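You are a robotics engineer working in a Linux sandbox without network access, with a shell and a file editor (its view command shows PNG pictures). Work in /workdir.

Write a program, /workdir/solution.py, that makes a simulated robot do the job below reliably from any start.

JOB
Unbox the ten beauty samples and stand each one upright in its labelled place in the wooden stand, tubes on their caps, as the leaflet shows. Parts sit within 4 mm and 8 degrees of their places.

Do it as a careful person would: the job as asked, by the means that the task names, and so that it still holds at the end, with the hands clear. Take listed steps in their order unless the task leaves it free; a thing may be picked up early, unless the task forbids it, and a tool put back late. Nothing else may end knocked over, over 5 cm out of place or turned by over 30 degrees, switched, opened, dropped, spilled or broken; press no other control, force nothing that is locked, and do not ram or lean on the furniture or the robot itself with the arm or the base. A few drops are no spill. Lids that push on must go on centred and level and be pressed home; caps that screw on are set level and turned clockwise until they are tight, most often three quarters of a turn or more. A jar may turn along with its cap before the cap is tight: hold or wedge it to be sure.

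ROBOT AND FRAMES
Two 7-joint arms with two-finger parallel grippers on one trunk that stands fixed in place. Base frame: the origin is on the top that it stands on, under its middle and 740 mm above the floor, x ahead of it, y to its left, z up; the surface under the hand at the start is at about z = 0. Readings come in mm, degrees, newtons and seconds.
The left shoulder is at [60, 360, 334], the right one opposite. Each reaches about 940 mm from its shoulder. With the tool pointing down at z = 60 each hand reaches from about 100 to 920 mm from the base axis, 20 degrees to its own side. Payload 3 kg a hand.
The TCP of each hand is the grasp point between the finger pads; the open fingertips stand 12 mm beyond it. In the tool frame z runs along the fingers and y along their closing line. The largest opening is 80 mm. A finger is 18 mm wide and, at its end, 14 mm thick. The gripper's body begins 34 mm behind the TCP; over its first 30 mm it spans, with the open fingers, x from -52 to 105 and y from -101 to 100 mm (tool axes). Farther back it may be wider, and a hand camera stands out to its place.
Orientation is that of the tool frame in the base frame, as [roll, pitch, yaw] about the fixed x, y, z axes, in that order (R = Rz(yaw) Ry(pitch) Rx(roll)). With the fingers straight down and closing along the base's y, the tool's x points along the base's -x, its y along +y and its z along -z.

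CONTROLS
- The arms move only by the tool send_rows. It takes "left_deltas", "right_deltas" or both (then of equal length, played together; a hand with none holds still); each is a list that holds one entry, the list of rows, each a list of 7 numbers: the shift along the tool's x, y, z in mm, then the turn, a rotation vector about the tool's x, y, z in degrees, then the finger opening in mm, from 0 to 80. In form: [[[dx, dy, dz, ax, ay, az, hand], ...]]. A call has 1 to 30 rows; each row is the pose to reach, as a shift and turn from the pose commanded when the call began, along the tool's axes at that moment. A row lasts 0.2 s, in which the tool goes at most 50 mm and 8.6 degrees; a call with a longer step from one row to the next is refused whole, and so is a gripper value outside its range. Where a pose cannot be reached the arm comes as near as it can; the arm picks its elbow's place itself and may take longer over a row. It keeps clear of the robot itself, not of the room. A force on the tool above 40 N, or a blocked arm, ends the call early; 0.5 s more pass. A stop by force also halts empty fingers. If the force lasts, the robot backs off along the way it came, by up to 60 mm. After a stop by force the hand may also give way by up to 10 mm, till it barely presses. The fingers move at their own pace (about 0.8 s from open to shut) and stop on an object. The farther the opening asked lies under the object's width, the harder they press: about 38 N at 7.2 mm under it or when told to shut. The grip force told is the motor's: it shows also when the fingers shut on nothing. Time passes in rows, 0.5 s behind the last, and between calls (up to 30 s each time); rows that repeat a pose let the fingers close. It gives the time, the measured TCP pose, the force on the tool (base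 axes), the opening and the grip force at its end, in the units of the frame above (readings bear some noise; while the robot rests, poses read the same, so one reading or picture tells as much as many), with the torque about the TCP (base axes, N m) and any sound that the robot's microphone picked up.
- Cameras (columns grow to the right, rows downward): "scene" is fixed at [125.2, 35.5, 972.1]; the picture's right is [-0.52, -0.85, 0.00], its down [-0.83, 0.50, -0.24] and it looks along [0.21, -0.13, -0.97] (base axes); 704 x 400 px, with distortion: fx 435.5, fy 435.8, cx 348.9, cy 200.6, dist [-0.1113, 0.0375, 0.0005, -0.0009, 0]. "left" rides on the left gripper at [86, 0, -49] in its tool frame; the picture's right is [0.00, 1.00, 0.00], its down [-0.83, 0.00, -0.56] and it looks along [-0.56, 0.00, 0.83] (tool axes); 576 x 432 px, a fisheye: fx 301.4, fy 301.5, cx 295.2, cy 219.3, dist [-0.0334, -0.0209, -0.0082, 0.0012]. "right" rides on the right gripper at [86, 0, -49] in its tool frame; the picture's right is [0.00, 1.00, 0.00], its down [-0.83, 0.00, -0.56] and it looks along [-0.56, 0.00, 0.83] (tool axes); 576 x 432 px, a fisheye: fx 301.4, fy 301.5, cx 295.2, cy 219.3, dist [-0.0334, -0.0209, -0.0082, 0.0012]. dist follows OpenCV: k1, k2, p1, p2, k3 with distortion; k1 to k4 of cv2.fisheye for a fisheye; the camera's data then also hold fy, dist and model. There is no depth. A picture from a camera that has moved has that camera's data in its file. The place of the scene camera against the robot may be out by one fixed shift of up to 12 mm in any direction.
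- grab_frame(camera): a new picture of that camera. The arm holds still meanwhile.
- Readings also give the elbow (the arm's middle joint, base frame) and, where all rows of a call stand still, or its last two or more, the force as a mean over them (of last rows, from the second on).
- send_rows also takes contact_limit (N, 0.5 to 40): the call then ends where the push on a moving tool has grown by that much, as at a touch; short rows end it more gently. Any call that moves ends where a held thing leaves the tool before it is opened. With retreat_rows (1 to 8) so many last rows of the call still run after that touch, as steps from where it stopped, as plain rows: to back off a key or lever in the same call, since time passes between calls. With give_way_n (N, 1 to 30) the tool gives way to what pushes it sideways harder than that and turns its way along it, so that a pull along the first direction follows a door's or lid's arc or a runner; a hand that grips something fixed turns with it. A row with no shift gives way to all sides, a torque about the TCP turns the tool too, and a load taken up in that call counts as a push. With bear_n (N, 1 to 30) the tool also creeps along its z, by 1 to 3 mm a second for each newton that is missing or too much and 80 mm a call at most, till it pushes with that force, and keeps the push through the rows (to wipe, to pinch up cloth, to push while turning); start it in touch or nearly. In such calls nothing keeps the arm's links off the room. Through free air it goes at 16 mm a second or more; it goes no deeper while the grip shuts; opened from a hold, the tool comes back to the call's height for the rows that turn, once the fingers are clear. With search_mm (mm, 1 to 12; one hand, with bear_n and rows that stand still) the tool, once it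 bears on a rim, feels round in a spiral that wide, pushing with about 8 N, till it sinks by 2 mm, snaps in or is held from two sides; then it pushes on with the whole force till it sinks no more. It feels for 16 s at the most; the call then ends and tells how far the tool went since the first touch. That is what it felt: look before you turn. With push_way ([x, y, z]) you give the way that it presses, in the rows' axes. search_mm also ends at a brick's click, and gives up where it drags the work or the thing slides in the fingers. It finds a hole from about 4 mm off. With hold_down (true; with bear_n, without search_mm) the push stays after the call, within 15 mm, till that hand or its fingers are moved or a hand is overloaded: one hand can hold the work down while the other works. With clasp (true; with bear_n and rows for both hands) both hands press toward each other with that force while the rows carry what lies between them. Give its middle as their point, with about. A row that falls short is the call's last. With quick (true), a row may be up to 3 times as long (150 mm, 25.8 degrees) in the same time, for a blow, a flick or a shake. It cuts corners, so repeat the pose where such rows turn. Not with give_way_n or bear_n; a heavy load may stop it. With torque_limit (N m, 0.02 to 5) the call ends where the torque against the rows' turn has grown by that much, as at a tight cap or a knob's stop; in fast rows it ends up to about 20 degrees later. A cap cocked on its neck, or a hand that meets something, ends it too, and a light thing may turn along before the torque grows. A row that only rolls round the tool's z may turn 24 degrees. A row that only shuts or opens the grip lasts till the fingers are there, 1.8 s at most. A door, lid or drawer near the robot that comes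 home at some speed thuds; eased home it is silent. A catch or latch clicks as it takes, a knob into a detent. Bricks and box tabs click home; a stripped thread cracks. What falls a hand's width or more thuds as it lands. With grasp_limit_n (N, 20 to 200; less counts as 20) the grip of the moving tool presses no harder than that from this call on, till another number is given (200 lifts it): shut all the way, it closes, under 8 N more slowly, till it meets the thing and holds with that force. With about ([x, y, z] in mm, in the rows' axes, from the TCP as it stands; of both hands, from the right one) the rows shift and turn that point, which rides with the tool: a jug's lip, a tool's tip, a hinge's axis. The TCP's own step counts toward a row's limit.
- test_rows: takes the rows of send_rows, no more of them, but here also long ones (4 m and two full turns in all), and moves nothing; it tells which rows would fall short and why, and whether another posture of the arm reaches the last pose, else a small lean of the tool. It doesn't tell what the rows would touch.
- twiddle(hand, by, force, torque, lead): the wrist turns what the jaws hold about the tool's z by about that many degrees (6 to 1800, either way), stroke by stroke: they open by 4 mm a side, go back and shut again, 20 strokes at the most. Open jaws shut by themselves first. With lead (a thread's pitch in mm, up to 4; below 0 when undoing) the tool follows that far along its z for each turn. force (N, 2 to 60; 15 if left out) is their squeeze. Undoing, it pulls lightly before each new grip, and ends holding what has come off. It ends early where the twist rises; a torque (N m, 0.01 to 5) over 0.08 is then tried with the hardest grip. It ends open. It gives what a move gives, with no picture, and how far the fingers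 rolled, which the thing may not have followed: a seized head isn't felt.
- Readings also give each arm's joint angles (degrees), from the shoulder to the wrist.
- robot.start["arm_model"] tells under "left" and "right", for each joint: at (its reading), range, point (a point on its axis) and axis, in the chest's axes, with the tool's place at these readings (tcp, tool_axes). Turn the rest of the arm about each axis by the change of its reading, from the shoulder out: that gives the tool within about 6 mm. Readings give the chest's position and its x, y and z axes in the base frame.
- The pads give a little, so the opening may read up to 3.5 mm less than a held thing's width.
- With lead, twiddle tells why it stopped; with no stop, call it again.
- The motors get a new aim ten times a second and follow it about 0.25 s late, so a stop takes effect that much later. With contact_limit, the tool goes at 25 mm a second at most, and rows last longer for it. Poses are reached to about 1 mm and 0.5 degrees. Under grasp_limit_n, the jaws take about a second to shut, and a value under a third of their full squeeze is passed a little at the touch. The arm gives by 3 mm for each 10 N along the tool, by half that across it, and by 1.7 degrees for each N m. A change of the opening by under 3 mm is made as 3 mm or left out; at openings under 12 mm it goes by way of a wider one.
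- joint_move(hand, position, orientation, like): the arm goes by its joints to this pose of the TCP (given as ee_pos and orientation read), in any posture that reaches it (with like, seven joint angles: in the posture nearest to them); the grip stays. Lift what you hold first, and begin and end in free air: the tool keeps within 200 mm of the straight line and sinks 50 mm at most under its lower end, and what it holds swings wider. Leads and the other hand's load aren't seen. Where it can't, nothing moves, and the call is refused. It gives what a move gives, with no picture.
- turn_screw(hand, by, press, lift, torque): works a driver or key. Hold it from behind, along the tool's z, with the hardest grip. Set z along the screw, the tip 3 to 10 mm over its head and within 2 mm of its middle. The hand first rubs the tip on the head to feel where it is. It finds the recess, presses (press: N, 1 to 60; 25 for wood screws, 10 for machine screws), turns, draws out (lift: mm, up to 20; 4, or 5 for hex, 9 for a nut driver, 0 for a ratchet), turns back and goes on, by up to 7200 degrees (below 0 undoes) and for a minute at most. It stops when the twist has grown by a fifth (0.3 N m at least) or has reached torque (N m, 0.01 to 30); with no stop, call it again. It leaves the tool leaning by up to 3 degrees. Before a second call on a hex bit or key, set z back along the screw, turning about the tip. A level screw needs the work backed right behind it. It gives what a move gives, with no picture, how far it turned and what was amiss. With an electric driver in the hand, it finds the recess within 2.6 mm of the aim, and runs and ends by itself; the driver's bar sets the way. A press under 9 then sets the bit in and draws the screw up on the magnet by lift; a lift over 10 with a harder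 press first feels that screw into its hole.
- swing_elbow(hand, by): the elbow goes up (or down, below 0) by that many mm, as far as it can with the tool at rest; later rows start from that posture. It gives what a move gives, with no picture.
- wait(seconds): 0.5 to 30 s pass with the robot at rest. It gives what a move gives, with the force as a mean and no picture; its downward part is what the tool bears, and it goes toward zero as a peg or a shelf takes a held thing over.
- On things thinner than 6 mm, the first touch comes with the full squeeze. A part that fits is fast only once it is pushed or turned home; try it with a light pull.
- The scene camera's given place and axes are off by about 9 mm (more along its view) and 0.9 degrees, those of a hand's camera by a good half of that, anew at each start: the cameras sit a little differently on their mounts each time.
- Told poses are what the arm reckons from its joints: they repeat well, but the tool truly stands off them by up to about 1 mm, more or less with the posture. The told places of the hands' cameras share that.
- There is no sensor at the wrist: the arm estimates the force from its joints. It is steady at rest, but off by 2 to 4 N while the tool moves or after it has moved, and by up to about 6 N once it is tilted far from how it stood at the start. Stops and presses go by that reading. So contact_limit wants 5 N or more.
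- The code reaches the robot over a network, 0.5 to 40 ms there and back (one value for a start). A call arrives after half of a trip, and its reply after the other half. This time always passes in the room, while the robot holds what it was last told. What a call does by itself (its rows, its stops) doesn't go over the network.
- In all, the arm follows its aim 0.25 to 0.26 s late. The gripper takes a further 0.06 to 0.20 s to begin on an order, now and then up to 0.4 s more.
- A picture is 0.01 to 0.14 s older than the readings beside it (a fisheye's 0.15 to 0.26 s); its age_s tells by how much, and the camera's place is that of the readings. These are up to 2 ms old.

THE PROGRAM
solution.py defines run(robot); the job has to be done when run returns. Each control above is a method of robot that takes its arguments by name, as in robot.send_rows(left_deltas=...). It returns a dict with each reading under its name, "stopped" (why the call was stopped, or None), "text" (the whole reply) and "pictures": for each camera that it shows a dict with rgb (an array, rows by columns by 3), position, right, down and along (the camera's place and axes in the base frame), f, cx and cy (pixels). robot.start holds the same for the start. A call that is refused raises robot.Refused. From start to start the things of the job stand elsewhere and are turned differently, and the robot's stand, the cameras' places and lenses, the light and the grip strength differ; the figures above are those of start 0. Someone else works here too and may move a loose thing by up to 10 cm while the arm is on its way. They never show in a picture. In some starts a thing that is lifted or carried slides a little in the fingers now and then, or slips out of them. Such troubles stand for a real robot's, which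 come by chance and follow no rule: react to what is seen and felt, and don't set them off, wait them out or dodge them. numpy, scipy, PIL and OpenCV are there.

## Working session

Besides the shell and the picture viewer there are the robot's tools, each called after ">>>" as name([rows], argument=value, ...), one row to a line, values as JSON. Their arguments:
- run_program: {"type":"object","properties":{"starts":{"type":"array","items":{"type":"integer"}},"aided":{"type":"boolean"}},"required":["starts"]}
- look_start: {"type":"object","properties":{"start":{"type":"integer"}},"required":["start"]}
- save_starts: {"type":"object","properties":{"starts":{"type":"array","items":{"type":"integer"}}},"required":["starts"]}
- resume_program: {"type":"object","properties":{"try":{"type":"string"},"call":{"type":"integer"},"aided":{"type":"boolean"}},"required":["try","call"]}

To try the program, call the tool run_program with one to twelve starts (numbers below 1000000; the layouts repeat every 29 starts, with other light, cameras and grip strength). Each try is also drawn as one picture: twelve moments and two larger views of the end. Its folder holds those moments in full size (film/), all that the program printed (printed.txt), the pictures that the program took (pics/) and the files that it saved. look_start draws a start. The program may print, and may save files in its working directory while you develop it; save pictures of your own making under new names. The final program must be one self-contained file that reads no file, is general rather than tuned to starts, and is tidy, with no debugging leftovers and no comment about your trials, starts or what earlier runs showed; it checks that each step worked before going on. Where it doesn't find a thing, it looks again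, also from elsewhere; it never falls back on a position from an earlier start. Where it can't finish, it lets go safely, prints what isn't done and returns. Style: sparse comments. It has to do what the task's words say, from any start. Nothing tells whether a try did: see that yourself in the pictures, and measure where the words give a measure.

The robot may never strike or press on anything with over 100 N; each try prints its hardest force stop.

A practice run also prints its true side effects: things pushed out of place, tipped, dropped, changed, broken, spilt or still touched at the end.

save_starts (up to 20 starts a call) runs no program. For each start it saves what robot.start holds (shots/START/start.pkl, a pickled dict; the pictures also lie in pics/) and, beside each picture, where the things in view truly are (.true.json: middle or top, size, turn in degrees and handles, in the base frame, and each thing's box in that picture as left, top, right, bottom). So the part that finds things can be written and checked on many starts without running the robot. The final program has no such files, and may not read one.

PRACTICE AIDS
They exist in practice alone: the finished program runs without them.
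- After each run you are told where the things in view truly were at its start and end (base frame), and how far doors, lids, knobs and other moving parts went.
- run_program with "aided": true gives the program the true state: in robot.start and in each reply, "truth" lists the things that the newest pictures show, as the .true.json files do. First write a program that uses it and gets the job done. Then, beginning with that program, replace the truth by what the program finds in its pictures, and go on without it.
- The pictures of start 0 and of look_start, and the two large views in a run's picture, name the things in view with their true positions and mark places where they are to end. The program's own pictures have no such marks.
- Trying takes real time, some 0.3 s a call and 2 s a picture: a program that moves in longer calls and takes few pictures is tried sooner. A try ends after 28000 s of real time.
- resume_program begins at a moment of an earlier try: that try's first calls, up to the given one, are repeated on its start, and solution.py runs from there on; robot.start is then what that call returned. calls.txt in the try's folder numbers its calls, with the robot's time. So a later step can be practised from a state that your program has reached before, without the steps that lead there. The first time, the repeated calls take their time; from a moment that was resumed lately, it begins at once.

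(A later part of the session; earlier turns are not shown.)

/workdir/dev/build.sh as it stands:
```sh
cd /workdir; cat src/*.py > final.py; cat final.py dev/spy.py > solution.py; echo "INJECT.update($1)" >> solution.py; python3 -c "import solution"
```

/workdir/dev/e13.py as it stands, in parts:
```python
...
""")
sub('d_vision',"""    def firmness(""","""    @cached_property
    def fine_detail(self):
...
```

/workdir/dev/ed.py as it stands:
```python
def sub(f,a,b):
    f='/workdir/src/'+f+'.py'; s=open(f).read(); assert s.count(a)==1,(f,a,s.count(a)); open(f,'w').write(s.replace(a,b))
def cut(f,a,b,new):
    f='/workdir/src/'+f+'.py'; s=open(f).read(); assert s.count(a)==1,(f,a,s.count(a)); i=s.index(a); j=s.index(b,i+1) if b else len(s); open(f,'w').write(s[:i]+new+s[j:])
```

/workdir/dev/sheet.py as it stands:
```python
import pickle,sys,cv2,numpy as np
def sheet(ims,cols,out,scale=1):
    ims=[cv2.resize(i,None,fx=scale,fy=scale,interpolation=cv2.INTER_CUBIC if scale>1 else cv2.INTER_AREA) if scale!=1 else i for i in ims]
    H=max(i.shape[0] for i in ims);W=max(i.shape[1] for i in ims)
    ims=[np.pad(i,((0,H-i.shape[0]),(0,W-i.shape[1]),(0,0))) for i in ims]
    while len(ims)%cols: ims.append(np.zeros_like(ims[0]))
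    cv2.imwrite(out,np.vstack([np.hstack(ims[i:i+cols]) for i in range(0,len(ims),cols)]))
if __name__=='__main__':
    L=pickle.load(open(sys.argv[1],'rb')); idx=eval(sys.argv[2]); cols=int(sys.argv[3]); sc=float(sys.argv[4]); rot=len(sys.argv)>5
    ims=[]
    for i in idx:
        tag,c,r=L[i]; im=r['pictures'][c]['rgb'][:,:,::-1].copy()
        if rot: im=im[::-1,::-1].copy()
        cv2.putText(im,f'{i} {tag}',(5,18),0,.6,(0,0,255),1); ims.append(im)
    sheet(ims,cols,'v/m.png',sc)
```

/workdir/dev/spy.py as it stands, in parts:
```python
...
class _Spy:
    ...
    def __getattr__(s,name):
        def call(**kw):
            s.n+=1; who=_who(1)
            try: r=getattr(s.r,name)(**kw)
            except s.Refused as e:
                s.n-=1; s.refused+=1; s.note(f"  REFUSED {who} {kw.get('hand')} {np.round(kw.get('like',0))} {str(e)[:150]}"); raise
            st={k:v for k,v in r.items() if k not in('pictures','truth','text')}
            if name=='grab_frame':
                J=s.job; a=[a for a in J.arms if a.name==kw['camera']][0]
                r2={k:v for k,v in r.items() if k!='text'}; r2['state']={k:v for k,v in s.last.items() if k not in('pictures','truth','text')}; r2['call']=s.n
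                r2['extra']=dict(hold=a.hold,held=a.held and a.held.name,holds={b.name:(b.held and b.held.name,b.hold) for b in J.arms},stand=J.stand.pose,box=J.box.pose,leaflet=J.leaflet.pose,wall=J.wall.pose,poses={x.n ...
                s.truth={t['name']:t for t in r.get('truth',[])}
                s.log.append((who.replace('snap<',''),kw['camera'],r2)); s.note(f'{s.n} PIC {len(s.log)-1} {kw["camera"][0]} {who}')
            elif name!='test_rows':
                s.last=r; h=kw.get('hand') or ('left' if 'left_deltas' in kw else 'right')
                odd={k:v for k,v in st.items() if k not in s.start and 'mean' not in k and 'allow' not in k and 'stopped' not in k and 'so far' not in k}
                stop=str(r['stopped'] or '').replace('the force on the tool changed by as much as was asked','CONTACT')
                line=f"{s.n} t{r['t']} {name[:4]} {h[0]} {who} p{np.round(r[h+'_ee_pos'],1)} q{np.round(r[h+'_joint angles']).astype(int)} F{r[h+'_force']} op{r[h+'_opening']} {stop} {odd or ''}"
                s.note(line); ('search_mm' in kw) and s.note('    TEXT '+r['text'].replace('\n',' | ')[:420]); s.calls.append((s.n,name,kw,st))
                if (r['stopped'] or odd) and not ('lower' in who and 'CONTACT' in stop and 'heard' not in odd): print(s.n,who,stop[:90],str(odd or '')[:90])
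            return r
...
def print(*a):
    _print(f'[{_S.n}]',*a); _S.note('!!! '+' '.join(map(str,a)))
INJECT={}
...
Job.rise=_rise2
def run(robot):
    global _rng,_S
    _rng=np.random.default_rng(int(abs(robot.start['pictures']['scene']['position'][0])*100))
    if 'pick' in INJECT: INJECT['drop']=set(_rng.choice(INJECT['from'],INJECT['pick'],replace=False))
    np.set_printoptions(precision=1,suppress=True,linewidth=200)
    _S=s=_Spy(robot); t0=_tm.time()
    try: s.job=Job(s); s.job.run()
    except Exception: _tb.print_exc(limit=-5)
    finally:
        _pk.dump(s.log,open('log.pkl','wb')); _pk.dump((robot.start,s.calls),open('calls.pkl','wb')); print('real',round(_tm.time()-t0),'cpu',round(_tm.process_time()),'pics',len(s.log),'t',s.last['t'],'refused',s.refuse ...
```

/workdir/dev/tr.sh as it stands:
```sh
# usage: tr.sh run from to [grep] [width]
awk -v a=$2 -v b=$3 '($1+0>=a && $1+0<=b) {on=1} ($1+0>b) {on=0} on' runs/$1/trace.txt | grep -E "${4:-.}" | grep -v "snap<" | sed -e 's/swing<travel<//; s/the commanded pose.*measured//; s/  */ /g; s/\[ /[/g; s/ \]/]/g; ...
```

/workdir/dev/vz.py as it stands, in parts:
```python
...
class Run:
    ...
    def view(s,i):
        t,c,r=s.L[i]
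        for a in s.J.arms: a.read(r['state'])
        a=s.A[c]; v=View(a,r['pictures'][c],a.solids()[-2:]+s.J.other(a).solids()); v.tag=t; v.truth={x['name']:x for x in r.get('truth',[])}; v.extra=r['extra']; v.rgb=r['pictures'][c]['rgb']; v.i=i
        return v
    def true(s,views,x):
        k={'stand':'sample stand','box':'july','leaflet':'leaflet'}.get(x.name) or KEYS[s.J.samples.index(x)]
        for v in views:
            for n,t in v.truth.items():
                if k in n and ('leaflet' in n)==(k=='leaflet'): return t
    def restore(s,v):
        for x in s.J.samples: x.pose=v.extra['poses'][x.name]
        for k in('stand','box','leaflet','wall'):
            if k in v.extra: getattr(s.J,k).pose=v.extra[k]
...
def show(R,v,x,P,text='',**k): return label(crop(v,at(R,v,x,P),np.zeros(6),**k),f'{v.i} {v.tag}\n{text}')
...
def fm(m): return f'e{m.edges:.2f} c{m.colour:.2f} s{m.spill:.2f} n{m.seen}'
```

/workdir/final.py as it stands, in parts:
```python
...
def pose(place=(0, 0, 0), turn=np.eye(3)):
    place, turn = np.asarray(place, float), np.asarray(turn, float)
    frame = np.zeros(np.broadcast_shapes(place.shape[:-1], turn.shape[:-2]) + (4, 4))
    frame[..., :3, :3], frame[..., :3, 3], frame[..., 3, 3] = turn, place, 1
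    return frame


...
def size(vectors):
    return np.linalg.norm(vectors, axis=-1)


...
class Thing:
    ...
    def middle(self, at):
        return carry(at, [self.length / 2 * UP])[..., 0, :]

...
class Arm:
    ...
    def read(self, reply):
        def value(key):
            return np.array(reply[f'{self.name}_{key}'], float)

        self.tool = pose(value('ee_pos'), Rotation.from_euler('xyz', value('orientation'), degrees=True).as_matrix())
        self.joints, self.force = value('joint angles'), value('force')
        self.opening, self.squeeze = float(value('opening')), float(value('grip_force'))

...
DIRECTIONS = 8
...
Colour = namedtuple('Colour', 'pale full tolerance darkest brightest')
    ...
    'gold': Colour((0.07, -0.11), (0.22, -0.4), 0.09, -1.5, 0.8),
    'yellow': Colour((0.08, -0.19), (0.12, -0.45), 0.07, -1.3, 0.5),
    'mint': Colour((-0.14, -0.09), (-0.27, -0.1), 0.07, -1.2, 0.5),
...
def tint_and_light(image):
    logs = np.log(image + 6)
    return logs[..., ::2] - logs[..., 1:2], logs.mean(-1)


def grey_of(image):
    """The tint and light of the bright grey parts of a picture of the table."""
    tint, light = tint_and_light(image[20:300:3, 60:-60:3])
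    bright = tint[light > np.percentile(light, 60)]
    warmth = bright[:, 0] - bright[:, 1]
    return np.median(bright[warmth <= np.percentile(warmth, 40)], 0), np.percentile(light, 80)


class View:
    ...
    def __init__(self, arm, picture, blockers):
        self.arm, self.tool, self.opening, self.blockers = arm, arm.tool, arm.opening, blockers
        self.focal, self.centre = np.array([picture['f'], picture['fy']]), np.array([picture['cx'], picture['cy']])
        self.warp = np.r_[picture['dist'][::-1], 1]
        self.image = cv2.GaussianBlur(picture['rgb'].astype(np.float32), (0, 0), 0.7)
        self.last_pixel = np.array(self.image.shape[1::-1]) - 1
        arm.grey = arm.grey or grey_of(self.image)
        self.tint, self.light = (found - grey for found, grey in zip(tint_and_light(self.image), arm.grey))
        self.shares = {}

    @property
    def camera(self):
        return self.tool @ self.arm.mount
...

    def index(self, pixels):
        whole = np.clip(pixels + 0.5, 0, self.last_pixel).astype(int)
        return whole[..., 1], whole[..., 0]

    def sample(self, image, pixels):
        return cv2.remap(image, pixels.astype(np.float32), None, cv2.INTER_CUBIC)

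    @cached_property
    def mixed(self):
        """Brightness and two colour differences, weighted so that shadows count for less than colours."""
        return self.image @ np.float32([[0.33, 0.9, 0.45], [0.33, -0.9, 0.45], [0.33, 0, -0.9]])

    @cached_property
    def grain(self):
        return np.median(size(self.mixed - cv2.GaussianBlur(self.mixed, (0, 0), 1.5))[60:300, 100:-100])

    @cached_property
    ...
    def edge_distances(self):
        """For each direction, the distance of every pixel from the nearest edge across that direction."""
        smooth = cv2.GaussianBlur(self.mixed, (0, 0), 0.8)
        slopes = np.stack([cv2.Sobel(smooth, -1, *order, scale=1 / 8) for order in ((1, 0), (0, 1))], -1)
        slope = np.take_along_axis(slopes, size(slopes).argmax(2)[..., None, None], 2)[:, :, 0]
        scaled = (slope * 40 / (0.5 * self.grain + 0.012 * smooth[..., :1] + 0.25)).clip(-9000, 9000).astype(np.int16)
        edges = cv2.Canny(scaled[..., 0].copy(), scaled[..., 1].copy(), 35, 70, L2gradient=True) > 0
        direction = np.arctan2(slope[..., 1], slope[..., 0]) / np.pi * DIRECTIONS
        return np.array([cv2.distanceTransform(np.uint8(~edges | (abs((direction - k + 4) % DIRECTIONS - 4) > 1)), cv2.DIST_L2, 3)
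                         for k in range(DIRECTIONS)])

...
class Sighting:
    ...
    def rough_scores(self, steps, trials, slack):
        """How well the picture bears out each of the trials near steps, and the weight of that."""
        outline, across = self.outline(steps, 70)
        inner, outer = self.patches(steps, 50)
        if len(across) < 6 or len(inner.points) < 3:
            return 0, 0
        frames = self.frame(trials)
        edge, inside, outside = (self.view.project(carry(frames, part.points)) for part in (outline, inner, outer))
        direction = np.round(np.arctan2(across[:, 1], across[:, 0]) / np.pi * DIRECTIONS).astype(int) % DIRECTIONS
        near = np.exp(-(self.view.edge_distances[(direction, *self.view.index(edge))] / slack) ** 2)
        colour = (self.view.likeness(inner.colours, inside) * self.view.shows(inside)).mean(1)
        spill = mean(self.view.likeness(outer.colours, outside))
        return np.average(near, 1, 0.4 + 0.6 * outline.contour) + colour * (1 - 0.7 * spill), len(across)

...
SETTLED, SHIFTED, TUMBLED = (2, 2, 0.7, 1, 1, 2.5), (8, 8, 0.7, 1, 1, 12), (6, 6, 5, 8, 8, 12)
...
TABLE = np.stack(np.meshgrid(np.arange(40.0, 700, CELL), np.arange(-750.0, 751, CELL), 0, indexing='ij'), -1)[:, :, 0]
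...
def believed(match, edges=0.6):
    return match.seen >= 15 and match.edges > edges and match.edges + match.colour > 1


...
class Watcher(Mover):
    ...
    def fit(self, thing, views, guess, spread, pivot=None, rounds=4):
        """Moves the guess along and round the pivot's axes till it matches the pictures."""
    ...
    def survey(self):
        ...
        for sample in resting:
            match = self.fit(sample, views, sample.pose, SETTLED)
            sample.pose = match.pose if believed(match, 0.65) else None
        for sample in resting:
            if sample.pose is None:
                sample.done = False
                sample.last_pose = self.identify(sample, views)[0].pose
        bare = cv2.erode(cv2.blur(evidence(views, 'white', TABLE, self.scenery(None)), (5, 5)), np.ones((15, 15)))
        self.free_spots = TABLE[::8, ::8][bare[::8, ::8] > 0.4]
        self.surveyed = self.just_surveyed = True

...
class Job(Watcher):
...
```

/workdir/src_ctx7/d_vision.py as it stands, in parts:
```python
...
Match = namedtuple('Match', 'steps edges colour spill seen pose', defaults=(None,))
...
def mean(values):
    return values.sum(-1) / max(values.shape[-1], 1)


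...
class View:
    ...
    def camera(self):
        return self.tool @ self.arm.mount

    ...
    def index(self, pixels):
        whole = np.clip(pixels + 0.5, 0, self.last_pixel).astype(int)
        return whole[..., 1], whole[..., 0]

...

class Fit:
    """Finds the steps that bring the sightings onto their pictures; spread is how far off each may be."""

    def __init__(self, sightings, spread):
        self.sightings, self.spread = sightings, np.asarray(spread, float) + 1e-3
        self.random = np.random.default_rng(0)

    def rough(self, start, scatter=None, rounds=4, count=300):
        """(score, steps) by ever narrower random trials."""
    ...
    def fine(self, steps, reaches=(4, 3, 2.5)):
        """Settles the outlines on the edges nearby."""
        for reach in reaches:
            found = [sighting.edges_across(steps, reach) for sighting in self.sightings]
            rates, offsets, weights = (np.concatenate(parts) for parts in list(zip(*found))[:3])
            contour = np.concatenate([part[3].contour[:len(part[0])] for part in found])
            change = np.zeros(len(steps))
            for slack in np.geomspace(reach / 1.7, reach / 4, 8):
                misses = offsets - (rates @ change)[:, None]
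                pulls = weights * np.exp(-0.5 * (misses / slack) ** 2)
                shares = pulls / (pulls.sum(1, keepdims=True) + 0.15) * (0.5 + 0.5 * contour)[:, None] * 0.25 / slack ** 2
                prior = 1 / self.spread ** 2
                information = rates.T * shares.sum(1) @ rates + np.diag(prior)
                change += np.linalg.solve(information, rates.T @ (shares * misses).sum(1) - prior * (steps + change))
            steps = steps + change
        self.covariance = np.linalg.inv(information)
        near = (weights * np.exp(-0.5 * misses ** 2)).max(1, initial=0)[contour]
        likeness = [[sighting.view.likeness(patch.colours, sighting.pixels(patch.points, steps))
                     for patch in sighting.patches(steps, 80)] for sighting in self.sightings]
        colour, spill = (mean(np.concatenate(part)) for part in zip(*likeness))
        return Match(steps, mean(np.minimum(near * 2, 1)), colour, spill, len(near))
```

```bash
cd /workdir; cat > dev/e18.py <<'E'
from ed import *
sub('d_vision','''        near = (weights * np.exp(-0.5 * misses ** 2)).max(1, initial=0)[contour]
''','''        near = np.minimum(2 * (weights * np.exp(-0.5 * misses ** 2)).max(1, initial=0), 1)
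''')
sub('d_vision','''        return Match(steps, mean(np.minimum(near * 2, 1)), colour, spill, len(near))''','''        return Match(steps, max(mean(near[contour]), mean(near)), colour, spill, contour.sum())''')
sub('d_vision','''        self.covariance = np.linalg.inv(information)
''','')
E
cd dev; ./py e18.py; cd ..; grep -n covariance src/*.py; cat > dev/t35.py <<'E'
from vz import *
from collections import defaultdict
src=open('/workdir/src/d_vision.py').read()
exec(src[src.index('class Fit:'):].replace('max(mean(near[contour]), mean(near))','(mean(near[contour]), mean(near))'),ns)
T=defaultdict(list);F=defaultdict(list)
for name in sys.argv[1:]:
    R=Run(name); J=R.J
    for i,(t,c,r) in enumerate(R.L):
        if i<12 or not(t.startswith(('sight','put','take','look'))): continue
        v=R.view(i); R.restore(v)
        held=[h[0] for h in v.extra['holds'].values()]
        for x in J.samples:
            tr=R.true([v],x)
            if x.name in held or not tr: continue
            for P in (J.box.pose@x.packed,J.stand.pose@x.seat):
                d=size(x.middle(P)-tr['centre'])
                if size(x.middle(P)-v.camera[:3,3])>300 or 4<d<30: continue
                m=J.fit(x,[v],P,SETTLED,rounds=3)
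                if m.seen>=80: (T if d<4 else F)[x.name].append((*m.edges,m.colour))
for k in T:
    t=np.array(T[k]);f=np.array(F[k]).reshape(-1,3); print(f'{k:13s}',len(t),'true contour',np.percentile(t[:,0],[0,5,50]),'max',np.percentile(t[:,:2].max(1),[0,5,50]),'c',np.percentile(t[:,2],[0,5]),'| false',len(f),len(f) and np.percentile(f[:,0],[95,100]),len(f) and np.percentile(f[:,:2].max(1),[95,100]),len(f) and np.percentile(f[:,2],[95,100]))
E
time dev/py dev/t35.py 021_start227 021_start203 021_start228 018_start134 021_start217
```

```text
large sachet  67 true contour [0.57 0.64 0.93] max [0.57 0.64 0.93] c [0.38 0.42] | false 119 [0.41 0.49] [0.42 0.49] [0.18 0.62]
scent vial    137 true contour [0.63 0.66 0.75] max [0.67 0.69 0.76] c [0.19 0.24] | false 119 [0.86 0.95] [0.86 0.95] [0.76 0.78]
mask tube     93 true contour [0.69 0.8  0.94] max [0.69 0.8  0.94] c [0.3  0.43] | false 145 [0.33 0.38] [0.37 0.43] [0.05 0.1 ]
lip balm      26 true contour [0.92 0.94 1.  ] max [0.92 0.94 1.  ] c [0.54 0.56] | false 14 [0.77 0.77] [0.77 0.77] [0. 0.]
serum carton  179 true contour [0.71 0.87 0.97] max [0.73 0.9  0.98] c [0.24 0.39] | false 60 [0.54 0.59] [0.54 0.6 ] [0.58 0.75]
nail polish   124 true contour [0.75 0.83 0.91] max [0.75 0.83 0.91] c [0.25 0.37] | false 147 [0.51 0.56] [0.51 0.56] [0.34 0.4 ]
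small sachet  111 true contour [0.57 0.77 0.95] max [0.57 0.77 0.95] c [0.35 0.45] | false 91 [0.5  0.57] [0.5  0.57] [0.18 0.62]
hand cream    133 true contour [0.81 0.85 0.96] max [0.81 0.85 0.96] c [0.37 0.49] | false 131 [0.46 0.49] [0.49 0.55] [0.12 0.29]
shampoo can   133 true contour [0.6  0.71 0.88] max [0.6  0.71 0.88] c [0.35 0.42] | false 136 [0.44 0.5 ] [0.46 0.5 ] [0.52 0.56]
lipstick      117 true contour [0.67 0.74 0.92] max [0.67 0.75 0.92] c [0.2 0.3] | false 137 [0.6  0.69] [0.62 0.71] [0.2  0.22]
real	3m57.162s
user	3m53.965s
sys	0m1.313s
```

```bash
cd /workdir; sh dev/tr.sh 021_start225 322 375 "==|!!!|go<|fit (sight|examine)|stopped|join" 210 | head -50; grep -E "^(36[6-9]|370) " runs/021_start225/trace.txt | cut -c1-400;  grep -E "^(31[3-6]) " runs/021_start228/trace.txt | cut -c1-500
```

```text
324 t786.0 send l rise<_rise2<take p[334.7 110.2 190.9]  op0.0  9 (left hand): the held thing left the tool; one 
!!! 324 rise<_rise2<take  9 (left hand): the held thing left the tool; the commanded pose is now the 
!!! the lip balm left the fingers
325 t788.0 join l _travel<arrange<look<around<examine<find p[311.8 93.3 234.2]  op0.0 
328 t793.3 join l _travel<arrange<look<around<examine<find p[311.7 126.1 234.1]  op79.6 
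 == plan_take lip balm -> l[280 -60 15 8 0] 127.7s
331 t826.7 join l _travel<arrange<take p[334.1 108.1 194.9]  op79.6 
334 t832.2 send l go<take p[334.6 108.3 111.1]  op42.7 
 fit sight<take lip balm v1 e0.96 c0.79 s0.01 n192 at[335. 104.3 35.6] err[0. -0.7 0.6] tilt56/55
337 t836.9 send l go<take p[334.9 108. 81.3]  op42.7 
 == plan_put left -> None 0.2s
 == plan_meeting left -> None 41.5s
 == plan_rest left -> l[-80.2 -59.6 19. 6. 3.5] drop 0 11.8s
343 t879.1 join l _travel<arrange<set_down p[159.9 -151.5 188.6]  op33.0 
346 t883.7 send l go<set_down p[160.2 -151.9 50.2]  op33.0 
347 t887.2 send l lower<set_down p[160.7 -152.1 25.4]  op33.0  13 (left hand): CONTACT; the commanded pose now lies on the row's line, as far along as the tool got 
350 t894.8 join l _travel<arrange<look<around<examine<find p[536.8 262.1 273.6]  op43.0 
351 t897.7 join l _travel<arrange<look<around<examine<find p[312.8 720.7 364.8]  op43.0 
352 t900.9 join l _travel<arrange<look<around<examine<find p[536.4 250.7 272.8]  op43.0 
353 t903.6 join l _travel<arrange<look<around<examine<find p[172.2 -141.7 182.7]  op43.0 
356 t909.6 join r _travel<arrange<look<around<examine<find p[500.1 -361. 364.4]  op31.8 
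357 t911.6 join l _travel<arrange<look<around<examine<find p[174.2 -155.8 183.7]  op80.1 
 == plan_take lip balm -> r[270 -110 15 6 0] 74.1s
360 t945.9 join l _travel<arrange<take p[542.3 264.7 278.9]  op80.1 
361 t949.5 join l _travel<arrange<take p[312.8 720.2 364.7]  op80.1 
362 t952.7 join r _travel<arrange<take p[508.9 -156.6 460.4]  op31.8 
363 t955.4 join r _travel<arrange<take p[307.2 -136.3 202.7]  op31.8 
364 t956.8 join r _travel<arrange<take p[154.9 -151.5 114.]  op31.8 
367 t960.0 send r go<take p[154.6 -151.7 89.9]  op42.8 
 fit sight<take lip balm v1 e0.98 c0.82 s0.00 n203 at[161.1 -151. 15.3] err[2.1 0. -1.7] tilt86/90
370 t962.9 send r go<take p[154.5 -151.7 89.9]  op42.8  1 (right hand): the arm was blocked (arm near the robot's body); one 
!!! 370 go<take  1 (right hand): the arm was blocked (arm near the robot's body); the comman 
!!! the right hand stopped short
372 t967.1 join r _travel<arrange<look<around<examine<find p[402.7 -92. 312.9]  op42.8 
373 t970.2 join r _travel<arrange<look<around<examine<find p[549.3 -476. 465.9]  op42.8 
374 t972.6 join r _travel<arrange<look<around<examine<find p[312.1 -720.4 364.7]  op42.8 
375 t975.4 join l _travel<arrange<look<around<examine<find p[537.9 250.9 271.1]  op80.1 
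366 PIC 81 r snap<take
367 t960.0 send r go<take p[ 154.6 -151.7   89.9] q[ -11  -37   89  165 -128  -16 -151] F[0.1, -1.7, -0.7] op42.8  
368 t960.9 send r set_fingers<snap<sight<take p[ 154.4 -151.7   89.9] q[ -11  -37   89  165 -128  -16 -151] F[0.2, -1.7, -0.7] op42.8  
369 PIC 82 r snap<sight<take
370 t962.9 send r go<take p[ 154.5 -151.7   89.9] q[ -11  -37   89  165 -128  -16 -151] F[-1.6, -1.5, -0.7] op42.8 stopped in row 1 (right hand): the arm was blocked (arm near the robot's body); the commanded pose is now the measured one 
313 t735.9 send l go<put p[ 277.  -339.7  123.8] q[ 44  56  44  79 -53  63 100] F[-0.5, 2.0, 1.8] op19.0  
314 t736.9 send l set_fingers<snap<align<put p[ 277.  -339.6  123.8] q[ 44  56  44  79 -53  63 100] F[-0.4, 2.2, 1.8] op19.0  
315 PIC 69 l snap<align<put
316 t742.0 send l go<put p[ 277.7 -339.7  106.7] q[ 44  57  43  80 -53  61 100] F[0.0, 0.9, -0.1] op19.0  {'left hand out of reach, approached as far as the arm can': "row 5 (row 5: the arm would meet the robot's body; short by 4.0 mm and 0.0 degrees)"}
```

```bash
cd /workdir; cat > dev/e19.py <<'E'
from ed import *
sub('d_vision','''        self.image = cv2.GaussianBlur(picture['rgb'].astype(np.float32), (0, 0), 0.7)
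        self.last_pixel = np.array(self.image.shape[1::-1]) - 1
        arm.grey = arm.grey or grey_of(self.image)
        self.tint, self.light = (found - grey for found, grey in zip(tint_and_light(self.image), arm.grey))
''','''        image = cv2.GaussianBlur(picture['rgb'].astype(np.float32), (0, 0), 0.7)
        self.last_pixel = np.array(image.shape[1::-1]) - 1
        arm.grey = arm.grey or grey_of(image)
        self.tint, self.light = (np.float32(found - grey) for found, grey in zip(tint_and_light(image), arm.grey))
        # Brightness and two colour differences, weighted so that shadows count for less than colours.
        self.mixed = image @ np.float32([[0.33, 0.9, 0.45], [0.33, -0.9, 0.45], [0.33, 0, -0.9]])
        self.grain = np.median(size(self.mixed - cv2.GaussianBlur(self.mixed, (0, 0), 1.5))[60:300, 100:-100])
''')
cut('d_vision','''    @cached_property
    def mixed(self):''','''    @cached_property
    def fine_detail''','')
sub('d_vision','''        return np.array([cv2.distanceTransform(np.uint8(~edges | (abs((direction - k + 4) % DIRECTIONS - 4) > 1)), cv2.DIST_L2, 3)
                         for k in range(DIRECTIONS)])''','''        blanks = [np.uint8(~edges | (abs((direction - k + 4) % DIRECTIONS - 4) > 1)) for k in range(DIRECTIONS)]
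        return np.float16([cv2.distanceTransform(blank, cv2.DIST_L2, 3).clip(0, 99) for blank in blanks])''')
sub('d_vision','''        near = np.exp(-(self.view.edge_distances[(direction, *self.view.index(edge))] / slack) ** 2)''','''        near = np.exp(-(np.float32(self.view.edge_distances[(direction, *self.view.index(edge))]) / slack) ** 2)''')
sub('g_watch','match.edges > edges and match.edges + match.colour > 1','match.edges > edges and match.colour > 0.14')
sub('d_vision',"Colour((0.08, -0.19), (0.12, -0.45), 0.07, -1.3, 0.5)","Colour((0.08, -0.19), (0.12, -0.45), 0.07, -1.6, 0.5)")
sub('g_watch',"TABLE[::8, ::8][bare[::8, ::8] > 0.4]","TABLE[::8, ::8][(bare > 0.4)[::8, ::8] & (TABLE[::8, ::8, X] > 230)]")
E
cd dev; ./py e19.py; cd ..; cat > dev/t36.py <<'E'
from vz import *
import resource
ims=[]
for name in sys.argv[1:]:
    R=Run(name); J=R.J; x=J.samples[6]
    for i,(t,c,r) in enumerate(R.L):
        if i<12 or not(t.startswith(('sight','put','take','look'))): continue
        v=R.view(i); R.restore(v); tr=R.true([v],x)
        if x.name in [h[0] for h in v.extra['holds'].values()] or not tr: continue
        for P in (J.box.pose@x.packed,J.stand.pose@x.seat):
            d=size(x.middle(P)-tr['centre'])
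            if size(x.middle(P)-v.camera[:3,3])>300 or d<30: continue
            m=J.fit(x,[v],P,SETTLED,rounds=3)
            if m.seen>=80 and m.edges>.62: print(name,i,t,fm(m),x.middle(P),tr['centre'],tr['name']); ims.append(show(R,v,x,m.pose,H=300,W=200))
print(resource.getrusage(0).ru_maxrss/1e3)
if ims: cv2.imwrite('v/a.png',np.hstack(ims[:7]))
E
dev/py dev/t36.py 021_start203 021_start228 018_start134 021_start217 | tail -12
```

```text
021_start228 30 look<around<examine<find e0.69 c0.70 s0.86 n98 [ 277.06 -296.36   40.37] [336.0, 125.0, 36.0] scent vial
021_start228 31 look<around<examine<find e0.83 c0.78 s0.88 n104 [ 277.06 -296.36   40.37] [336.0, 125.0, 36.0] scent vial
018_start134 28 look<around<find e0.78 c0.75 s0.88 n96 [325.42 -96.23  40.43] [386.0, 325.0, 36.0] scent vial
018_start134 29 look<around<find e0.93 c0.78 s0.87 n104 [325.42 -96.23  40.43] [386.0, 325.0, 36.0] scent vial
018_start134 50 look<around<find e0.74 c0.77 s0.92 n95 [325.25 -95.83  40.97] [386.0, 325.0, 36.0] scent vial
018_start134 60 look<around<find e0.74 c0.76 s0.89 n99 [325.25 -95.83  40.97] [386.0, 325.0, 36.0] scent vial
018_start134 74 look<around<find e0.76 c0.77 s0.87 n95 [325.25 -95.83  40.97] [386.0, 325.0, 36.0] scent vial
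018_start134 83 sight<take e0.69 c0.61 s0.66 n92 [325.79 -96.43  40.12] [386.0, 325.0, 36.0] scent vial
021_start217 21 look<around<examine<find e0.95 c0.71 s0.76 n83 [ 274.79 -146.15   39.  ] [336.0, 275.0, 36.0] scent vial
021_start217 30 look<around<examine<find e0.78 c0.64 s0.78 n96 [ 274.88 -145.68   39.21] [336.0, 275.0, 36.0] scent vial
021_start217 31 look<around<examine<find e0.73 c0.69 s0.78 n102 [ 274.88 -145.68   39.21] [336.0, 275.0, 36.0] scent vial
409.988
```

```bash
cd /workdir; for r in runs/01[3-8]* runs/021*; do grep -H -E "^[0-9]+ t.*left the tool" $r/trace.txt | grep -v INJ | sed -e 's/runs.//; s/.trace.txt//; s/q\[.*stopped/ stopped/; s/(.*//' | cut -c1-130; done; grep -l "INJ" runs/*/trace.txt | cut -d/ -f2 | tr '\n' ' '
```

```text
016_start58:414 t647.6 join l swing<travel<arrange<look<overview<survey p[601.7 346.7 344.8]  stopped 
016_start83:134 t228.6 send l rise<take p[393.4  16.4 192.6]  stopped in row 7 
016_start83:439 t709.7 join r swing<travel<arrange<set_down p[ 302.6 -562.9  172.8]  stopped 
018_start127:171 t274.3 send r rise<take p[259.  214.4 181.7]  stopped in row 8 
018_start142:344 t594.6 send l rise<take p[ 159.6 -102.8  157.2]  stopped in row 8 
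021_start206:322 t731.2 send l rise<_rise2<take p[383.6 110.2 204.2]  stopped in row 9 
021_start225:324 t786.0 send l rise<_rise2<take p[334.7 110.2 190.9]  stopped in row 9 
017_start102 017_start106 019_start146 019_start147 019_start150 019_start151 019_start154 019_start157 019_start173 
```

```bash
cd /workdir; python3 - <<'E'
s=open('dev/spy.py').read()
s=s.replace("def run(robot):\n    global","""class _Enough(BaseException): pass
_bring=Job.bring
def _bring2(self,sample):
    if self.samples.index(sample) in INJECT.get('skip',()): return
    _bring(self,sample)
    if self.samples.index(sample)==INJECT.get('upto'): print('UPTO',[x.done for x in self.samples]); raise _Enough
Job.bring=_bring2
def run(robot):
    global""")
s=s.replace("    except Exception: _tb.print_exc(limit=-5)","    except _Enough: pass\n    except Exception: _tb.print_exc(limit=-5)")
s=s.replace("'refused',s.refused)","'refused',s.refused,'MB',__import__('resource').getrusage(0).ru_maxrss//1000)")
s=s.replace("stop[:90],str(odd or '')[:90])","stop[:70].replace('stopped in ',''),str(odd or '')[:70])")
open('dev/spy.py','w').write(s)
E
sh dev/build.sh "drop={0,1},lift=1,kick=4,upto=1"
```

```text
(no output)
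```

>>> run_program(starts=[233,234,236,237,238,239,240,241], aided=true)

```text
start 233: the program ran to its end; ended at 760 s after 373 calls; force stops 0; side effects: none; picture: runs/022_start233/film.png
truly, at the start (base frame, mm): large taming cream sachet middle [396.0, 210.0, 54.0], turned -90.0 degrees; small taming cream sachet middle [396.0, 30.0, 44.0], turned -90.0 degrees; dry shampoo can middle [394.0, 117.0, 57.0], turned -90.0 degrees; mint mask tube middle [245.0, 215.0, 33.0], turned -90.0 degrees; mini hand cream tube middle [244.0, 37.0, 32.0], turned -90.0 degrees; square polish bottle middle [334.0, 25.0, 38.0], turned -90.0 degrees; scent vial middle [336.0, 225.0, 36.0], turned -90.0 degrees; square lipstick middle [272.0, -40.0, 35.0], turned -21.0 degrees; lip balm pot middle [334.0, 160.0, 23.0], turned -90.0 degrees; serum carton middle [243.0, 125.0, 34.0], turned -90.0 degrees; sample stand leaflet middle [560.0, -70.0, 133.0], turned -88.0 degrees; open july box middle [306.0, 125.0, 17.0], turned -90.0 degrees
truly, at the end (base frame, mm): large taming cream sachet middle [462.0, 211.0, 24.0], turned -90.0 degrees; small taming cream sachet middle [351.0, -208.0, 66.0], turned -90.0 degrees; dry shampoo can middle [394.0, 117.0, 57.0], turned -90.0 degrees; mint mask tube middle [245.0, 215.0, 33.0], turned -90.0 degrees; mini hand cream tube middle [244.0, 37.0, 32.0], turned -90.0 degrees; square polish bottle middle [334.0, 25.0, 38.0], turned -90.0 degrees; scent vial middle [336.0, 225.0, 36.0], turned -90.0 degrees; square lipstick middle [272.0, -40.0, 35.0], turned -21.0 degrees; lip balm pot middle [334.0, 160.0, 23.0], turned -90.0 degrees; serum carton middle [243.0, 125.0, 34.0], turned -90.0 degrees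; sample stand middle [306.0, -220.0, 23.0], turned -90.0 degrees; sample stand leaflet middle [560.0, -70.0, 133.0], turned -88.0 degrees; open july box middle [306.0, 125.0, 17.0], turned -90.0 degrees
[62] INJ drop at lift large sachet 120
[63] 63 _rise2<take<_bring2  {'heard': 'thud'}
[65] the large sachet left the fingers
[184] the large sachet is nowhere to be seen
[307] the large sachet is nowhere to be seen
[317] INJ drop at lift small sachet 136
[318] 318 _rise2<take<_bring2  {'heard': 'thud'}
[320] the small sachet left the fingers
[351] the small sachet has slid in the fingers
[373] UPTO [False, np.True_, False, False, False, False, False, np.False_, False, False]
[373] real 685 cpu 285 pics 96 t 760.3 refused 0 MB 397

start 234: the program ran to its end; ended at 255 s after 166 calls; force stops 0; side effects: none; picture: runs/022_start234/film.png
truly, at the start (base frame, mm): large taming cream sachet middle [446.0, 210.0, 54.0], turned -90.0 degrees; small taming cream sachet middle [446.0, 30.0, 44.0], turned -90.0 degrees; dry shampoo can middle [444.0, 117.0, 57.0], turned -90.0 degrees; mint mask tube middle [295.0, 215.0, 33.0], turned -90.0 degrees; mini hand cream tube middle [294.0, 37.0, 32.0], turned -90.0 degrees; square polish bottle middle [384.0, 25.0, 38.0], turned -90.0 degrees; scent vial middle [386.0, 225.0, 36.0], turned -90.0 degrees; square lipstick middle [384.0, 90.0, 39.0], turned -90.0 degrees; lip balm pot middle [384.0, 160.0, 23.0], turned -90.0 degrees; serum carton middle [293.0, 125.0, 34.0], turned -90.0 degrees; sample stand leaflet middle [612.0, -66.0, 133.0], turned -90.0 degrees; sample stand middle [356.0, -220.0, 23.0], turned -90.0 degrees; open july box middle [356.0, 125.0, 17.0], turned -90.0 degrees
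truly, at the end (base frame, mm): large taming cream sachet middle [401.0, -122.0, 76.0], turned -90.0 degrees; small taming cream sachet middle [401.0, -208.0, 66.0], turned -90.0 degrees; dry shampoo can middle [444.0, 117.0, 57.0], turned -90.0 degrees; mint mask tube middle [295.0, 215.0, 33.0], turned -90.0 degrees; mini hand cream tube middle [294.0, 37.0, 32.0], turned -90.0 degrees; square polish bottle middle [384.0, 25.0, 38.0], turned -90.0 degrees; scent vial middle [386.0, 225.0, 36.0], turned -90.0 degrees; square lipstick middle [384.0, 90.0, 39.0], turned -90.0 degrees; lip balm pot middle [384.0, 160.0, 23.0], turned -90.0 degrees; serum carton middle [293.0, 125.0, 34.0], turned -90.0 degrees; sample stand middle [356.0, -220.0, 23.0], turned -90.0 degrees; sample stand leaflet middle [612.0, -66.0, 133.0], turned -90.0 degrees; open july box middle [356.0, 125.0, 17.0], turned -90.0 degrees
[58] INJ drop at lift large sachet 108
[59] 59 _rise2<take<_bring2  {'heard': 'thud'}
[61] the large sachet left the fingers
[119] INJ drop at lift small sachet 47
[122] the small sachet left the fingers
[166] UPTO [np.True_, np.True_, False, False, False, False, False, False, False, False]
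[166] real 275 cpu 56 pics 38 t 255.2 refused 0 MB 318

start 236: the program ran to its end; ended at 629 s after 370 calls; force stops 0; side effects: none; picture: runs/022_start236/film.png
truly, at the start (base frame, mm): large taming cream sachet middle [446.0, 260.0, 54.0], turned -90.0 degrees; small taming cream sachet middle [446.0, 80.0, 44.0], turned -90.0 degrees; dry shampoo can middle [444.0, 167.0, 57.0], turned -90.0 degrees; mint mask tube middle [295.0, 265.0, 33.0], turned -90.0 degrees; mini hand cream tube middle [294.0, 87.0, 32.0], turned -90.0 degrees; square polish bottle middle [384.0, 75.0, 38.0], turned -90.0 degrees; scent vial middle [386.0, 275.0, 36.0], turned -90.0 degrees; square lipstick middle [384.0, 140.0, 39.0], turned -90.0 degrees; lip balm pot middle [384.0, 210.0, 23.0], turned -90.0 degrees; serum carton middle [293.0, 175.0, 34.0], turned -90.0 degrees; sample stand leaflet middle [607.0, -18.0, 133.0], turned -93.0 degrees; sample stand middle [356.0, -170.0, 23.0], turned -90.0 degrees; open july box middle [356.0, 175.0, 17.0], turned -90.0 degrees
truly, at the end (base frame, mm): large taming cream sachet middle [400.0, -72.0, 76.0], turned -90.0 degrees; small taming cream sachet middle [421.0, 80.0, 47.0], turned -90.0 degrees; dry shampoo can middle [445.0, 167.0, 57.0], turned -90.0 degrees; mint mask tube middle [296.0, 265.0, 33.0], turned -90.0 degrees; mini hand cream tube middle [296.0, 87.0, 32.0], turned -90.0 degrees; square polish bottle middle [385.0, 75.0, 38.0], turned -90.0 degrees; scent vial middle [387.0, 275.0, 36.0], turned -90.0 degrees; square lipstick middle [385.0, 140.0, 39.0], turned -90.0 degrees; lip balm pot middle [385.0, 210.0, 23.0], turned -90.0 degrees; serum carton middle [295.0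, 175.0, 34.0], turned -90.0 degrees; open july box middle [357.0, 175.0, 17.0], turned -90.0 degrees; sample stand leaflet middle [607.0, -18.0, 133.0], turned -93.0 degrees; sample stand middle [356.0, -170.0, 23.0], turned -90.0 degrees
[54] INJ drop at lift large sachet 65
[57] the large sachet left the fingers
[124] INJ drop at lift small sachet 131
[125] 125 _rise2<take<_bring2  {'heard': 'thud'}
[127] the small sachet left the fingers
[149] the fingers missed the small sachet
[169] the fingers missed the small sachet
[190] the fingers missed the small sachet
[211] the fingers missed the small sachet
[231] the fingers missed the small sachet
[251] the fingers missed the small sachet
[272] the fingers missed the small sachet
[293] the fingers missed the small sachet
[313] the fingers missed the small sachet
[334] the fingers missed the small sachet
[360] the fingers missed the small sachet
[370] UPTO [np.True_, np.False_, False, False, False, False, False, False, False, False]
[370] real 488 cpu 130 pics 75 t 628.7 refused 0 MB 314

start 237: the program ran to its end; ended at 829 s after 419 calls; force stops 0; side effects: none; picture: runs/022_start237/film.png
truly, at the start (base frame, mm): large taming cream sachet middle [396.0, 210.0, 54.0], turned -90.0 degrees; small taming cream sachet middle [396.0, 30.0, 44.0], turned -90.0 degrees; dry shampoo can middle [394.0, 117.0, 57.0], turned -90.0 degrees; mint mask tube middle [245.0, 215.0, 33.0], turned -90.0 degrees; mini hand cream tube middle [244.0, 37.0, 32.0], turned -90.0 degrees; square polish bottle middle [334.0, 25.0, 38.0], turned -90.0 degrees; scent vial middle [336.0, 225.0, 36.0], turned -90.0 degrees; square lipstick middle [279.0, -40.0, 35.0], turned 73.0 degrees; lip balm pot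 middle [334.0, 160.0, 23.0], turned -90.0 degrees; serum carton middle [243.0, 125.0, 34.0], turned -90.0 degrees; sample stand leaflet middle [562.0, -83.0, 133.0], turned -92.0 degrees; open july box middle [306.0, 125.0, 17.0], turned -90.0 degrees; sample stand middle [306.0, -220.0, 23.0], turned -90.0 degrees
truly, at the end (base frame, mm): small taming cream sachet middle [352.0, -207.0, 66.0], turned -90.0 degrees; dry shampoo can middle [394.0, 117.0, 57.0], turned -90.0 degrees; mint mask tube middle [245.0, 215.0, 33.0], turned -90.0 degrees; mini hand cream tube middle [244.0, 37.0, 32.0], turned -90.0 degrees; square polish bottle middle [334.0, 25.0, 38.0], turned -90.0 degrees; scent vial middle [336.0, 225.0, 36.0], turned -90.0 degrees; square lipstick middle [279.0, -40.0, 35.0], turned 73.0 degrees; lip balm pot middle [334.0, 160.0, 23.0], turned -90.0 degrees; serum carton middle [244.0, 125.0, 34.0], turned -90.0 degrees; sample stand middle [306.0, -220.0, 23.0], turned -90.0 degrees; sample stand leaflet middle [562.0, -83.0, 133.0], turned -92.0 degrees; open july box middle [306.0, 125.0, 17.0], turned -90.0 degrees
[67] INJ drop at lift large sachet 100
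[70] the large sachet left the fingers
[164] the fingers missed the large sachet
[193] the fingers missed the large sachet
[238] the fingers missed the large sachet
[246] the fingers missed the large sachet
[254] the fingers missed the large sachet
[262] the fingers missed the large sachet
[270] the fingers missed the large sachet
[278] the fingers missed the large sachet
[286] the fingers missed the large sachet
[294] the fingers missed the large sachet
[302] the fingers missed the large sachet
[310] the fingers missed the large sachet
[318] the fingers missed the large sachet
[326] the fingers missed the large sachet
[371] INJ drop at lift small sachet 136
[372] 372 _rise2<take<_bring2  {'heard': 'thud'}
[374] the small sachet left the fingers
[419] UPTO [np.False_, np.True_, False, False, False, False, False, np.False_, False, False]
[419] real 616 cpu 194 pics 78 t 828.7 refused 0 MB 329

start 238: the program ran to its end; ended at 256 s after 162 calls; force stops 0; side effects: none; picture: runs/022_start238/film.png
truly, at the start (base frame, mm): large taming cream sachet middle [396.0, 210.0, 54.0], turned -90.0 degrees; small taming cream sachet middle [396.0, 30.0, 44.0], turned -90.0 degrees; dry shampoo can middle [394.0, 117.0, 57.0], turned -90.0 degrees; mint mask tube middle [245.0, 215.0, 33.0], turned -90.0 degrees; mini hand cream tube middle [244.0, 37.0, 32.0], turned -90.0 degrees; square polish bottle middle [334.0, 25.0, 38.0], turned -90.0 degrees; scent vial middle [336.0, 225.0, 36.0], turned -90.0 degrees; square lipstick middle [334.0, 90.0, 39.0], turned -90.0 degrees; lip balm pot middle [334.0, 160.0, 23.0], turned -90.0 degrees; serum carton middle [243.0, 125.0, 34.0], turned -90.0 degrees; sample stand leaflet middle [568.0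, -55.0, 133.0], turned -91.0 degrees
truly, at the end (base frame, mm): large taming cream sachet middle [350.0, -122.0, 76.0], turned -90.0 degrees; small taming cream sachet middle [351.0, -209.0, 66.0], turned -90.0 degrees; dry shampoo can middle [394.0, 117.0, 57.0], turned -90.0 degrees; mint mask tube middle [245.0, 215.0, 33.0], turned -90.0 degrees; mini hand cream tube middle [244.0, 37.0, 32.0], turned -90.0 degrees; square polish bottle middle [334.0, 25.0, 38.0], turned -90.0 degrees; scent vial middle [336.0, 225.0, 36.0], turned -90.0 degrees; square lipstick middle [334.0, 90.0, 39.0], turned -90.0 degrees; lip balm pot middle [334.0, 160.0, 23.0], turned -90.0 degrees; serum carton middle [244.0, 125.0, 34.0], turned -90.0 degrees; sample stand middle [306.0, -220.0, 23.0], turned -90.0 degrees; sample stand leaflet middle [568.0, -55.0, 133.0], turned -91.0 degrees; open july box middle [306.0, 125.0, 17.0], turned -90.0 degrees
[57] INJ drop at lift large sachet 44
[60] the large sachet left the fingers
[118] INJ drop at lift small sachet 91
[121] the small sachet left the fingers
[162] UPTO [np.True_, np.True_, False, False, False, False, False, False, False, False]
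[162] real 279 cpu 56 pics 38 t 255.8 refused 0 MB 317

start 239: the program ran to its end; ended at 254 s after 168 calls; force stops 0; side effects: none; picture: runs/022_start239/film.png
truly, at the start (base frame, mm): large taming cream sachet middle [446.0, 210.0, 54.0], turned -90.0 degrees; small taming cream sachet middle [446.0, 30.0, 44.0], turned -90.0 degrees; dry shampoo can middle [444.0, 117.0, 57.0], turned -90.0 degrees; mint mask tube middle [295.0, 215.0, 33.0], turned -90.0 degrees; mini hand cream tube middle [294.0, 37.0, 32.0], turned -90.0 degrees; square polish bottle middle [384.0, 25.0, 38.0], turned -90.0 degrees; scent vial middle [386.0, 225.0, 36.0], turned -90.0 degrees; square lipstick middle [384.0, 90.0, 39.0], turned -90.0 degrees; lip balm pot middle [384.0, 160.0, 23.0], turned -90.0 degrees; serum carton middle [293.0, 125.0, 34.0], turned -90.0 degrees; sample stand leaflet middle [612.0, -29.0, 133.0], turned -91.0 degrees; sample stand middle [356.0, -220.0, 23.0], turned -90.0 degrees; open july box middle [356.0, 125.0, 17.0], turned -90.0 degrees
truly, at the end (base frame, mm): large taming cream sachet middle [401.0, -121.0, 76.0], turned -90.0 degrees; small taming cream sachet middle [400.0, -208.0, 66.0], turned -90.0 degrees; dry shampoo can middle [444.0, 117.0, 57.0], turned -90.0 degrees; mint mask tube middle [295.0, 215.0, 33.0], turned -90.0 degrees; mini hand cream tube middle [294.0, 37.0, 32.0], turned -90.0 degrees; square polish bottle middle [384.0, 25.0, 38.0], turned -90.0 degrees; scent vial middle [386.0, 225.0, 36.0], turned -90.0 degrees; square lipstick middle [384.0, 90.0, 39.0], turned -90.0 degrees; lip balm pot middle [384.0, 160.0, 23.0], turned -90.0 degrees; serum carton middle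 [293.0, 125.0, 34.0], turned -90.0 degrees; sample stand middle [356.0, -220.0, 23.0], turned -90.0 degrees; sample stand leaflet middle [612.0, -29.0, 133.0], turned -91.0 degrees; open july box middle [356.0, 125.0, 17.0], turned -90.0 degrees
[57] INJ drop at lift large sachet 79
[60] the large sachet left the fingers
[120] INJ drop at lift small sachet 67
[123] the small sachet left the fingers
[168] UPTO [np.True_, np.True_, False, False, False, False, False, False, False, False]
[168] real 269 cpu 55 pics 38 t 253.9 refused 0 MB 318

start 240: the program ran to its end; ended at 253 s after 169 calls; force stops 0; side effects: none; picture: runs/022_start240/film.png
truly, at the start (base frame, mm): large taming cream sachet middle [446.0, 210.0, 54.0], turned -90.0 degrees; small taming cream sachet middle [446.0, 30.0, 44.0], turned -90.0 degrees; dry shampoo can middle [444.0, 117.0, 57.0], turned -90.0 degrees; mint mask tube middle [295.0, 215.0, 33.0], turned -90.0 degrees; mini hand cream tube middle [294.0, 37.0, 32.0], turned -90.0 degrees; square polish bottle middle [384.0, 25.0, 38.0], turned -90.0 degrees; scent vial middle [386.0, 225.0, 36.0], turned -90.0 degrees; square lipstick middle [384.0, 90.0, 39.0], turned -90.0 degrees; lip balm pot middle [384.0, 160.0, 23.0], turned -90.0 degrees; serum carton middle [293.0, 125.0, 34.0], turned -90.0 degrees; sample stand leaflet middle [609.0, -84.0, 133.0], turned -89.0 degrees; sample stand middle [356.0, -220.0, 23.0], turned -90.0 degrees; open july box middle [356.0, 125.0, 17.0], turned -90.0 degrees
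truly, at the end (base frame, mm): large taming cream sachet middle [401.0, -121.0, 76.0], turned -90.0 degrees; small taming cream sachet middle [401.0, -208.0, 66.0], turned -90.0 degrees; dry shampoo can middle [444.0, 117.0, 57.0], turned -90.0 degrees; mint mask tube middle [295.0, 215.0, 33.0], turned -90.0 degrees; mini hand cream tube middle [294.0, 37.0, 32.0], turned -90.0 degrees; square polish bottle middle [384.0, 25.0, 38.0], turned -90.0 degrees; scent vial middle [386.0, 225.0, 36.0], turned -90.0 degrees; square lipstick middle [384.0, 90.0, 39.0], turned -90.0 degrees; lip balm pot middle [384.0, 160.0, 23.0], turned -90.0 degrees; serum carton middle [293.0, 125.0, 34.0], turned -90.0 degrees; sample stand middle [356.0, -220.0, 23.0], turned -90.0 degrees; sample stand leaflet middle [609.0, -84.0, 133.0], turned -89.0 degrees; open july box middle [356.0, 125.0, 17.0], turned -90.0 degrees
[56] INJ drop at lift large sachet 53
[59] the large sachet left the fingers
[122] INJ drop at lift small sachet 72
[125] the small sachet left the fingers
[169] UPTO [np.True_, np.True_, False, False, False, False, False, False, False, False]
[169] real 270 cpu 58 pics 38 t 253.4 refused 0 MB 323

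start 241: the program ran to its end; ended at 298 s after 179 calls; force stops 0; side effects: none; picture: runs/022_start241/film.png
truly, at the start (base frame, mm): large taming cream sachet middle [446.0, 210.0, 54.0], turned -90.0 degrees; small taming cream sachet middle [446.0, 30.0, 44.0], turned -90.0 degrees; dry shampoo can middle [444.0, 117.0, 57.0], turned -90.0 degrees; mint mask tube middle [295.0, 215.0, 33.0], turned -90.0 degrees; mini hand cream tube middle [294.0, 37.0, 32.0], turned -90.0 degrees; square polish bottle middle [384.0, 25.0, 38.0], turned -90.0 degrees; scent vial middle [386.0, 225.0, 36.0], turned -90.0 degrees; square lipstick middle [384.0, 90.0, 39.0], turned -90.0 degrees; lip balm pot middle [384.0, 160.0, 23.0], turned -90.0 degrees; serum carton middle [293.0, 125.0, 34.0], turned -90.0 degrees; sample stand leaflet middle [619.0, -29.0, 133.0], turned -87.0 degrees; sample stand middle [356.0, -220.0, 23.0], turned -90.0 degrees; open july box middle [356.0, 125.0, 17.0], turned -90.0 degrees
truly, at the end (base frame, mm): large taming cream sachet middle [400.0, -122.0, 76.0], turned -90.0 degrees; small taming cream sachet middle [400.0, -208.0, 66.0], turned -91.0 degrees; dry shampoo can middle [444.0, 117.0, 57.0], turned -90.0 degrees; mint mask tube middle [295.0, 215.0, 33.0], turned -90.0 degrees; mini hand cream tube middle [294.0, 37.0, 32.0], turned -90.0 degrees; square polish bottle middle [384.0, 25.0, 38.0], turned -90.0 degrees; scent vial middle [386.0, 225.0, 36.0], turned -90.0 degrees; square lipstick middle [384.0, 90.0, 39.0], turned -90.0 degrees; lip balm pot middle [384.0, 160.0, 23.0], turned -90.0 degrees; serum carton middle [293.0, 125.0, 34.0], turned -90.0 degrees; sample stand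 middle [356.0, -220.0, 23.0], turned -90.0 degrees; sample stand leaflet middle [619.0, -29.0, 133.0], turned -87.0 degrees; open july box middle [356.0, 125.0, 17.0], turned -90.0 degrees
[59] INJ drop at lift large sachet 97
[62] the large sachet left the fingers
[133] INJ drop at lift small sachet 104
[134] 134 _rise2<take<_bring2  {'heard': 'thud'}
[136] the small sachet left the fingers
[179] UPTO [np.True_, np.True_, False, False, False, False, False, False, False, False]
[179] real 312 cpu 73 pics 40 t 297.7 refused 0 MB 317
```

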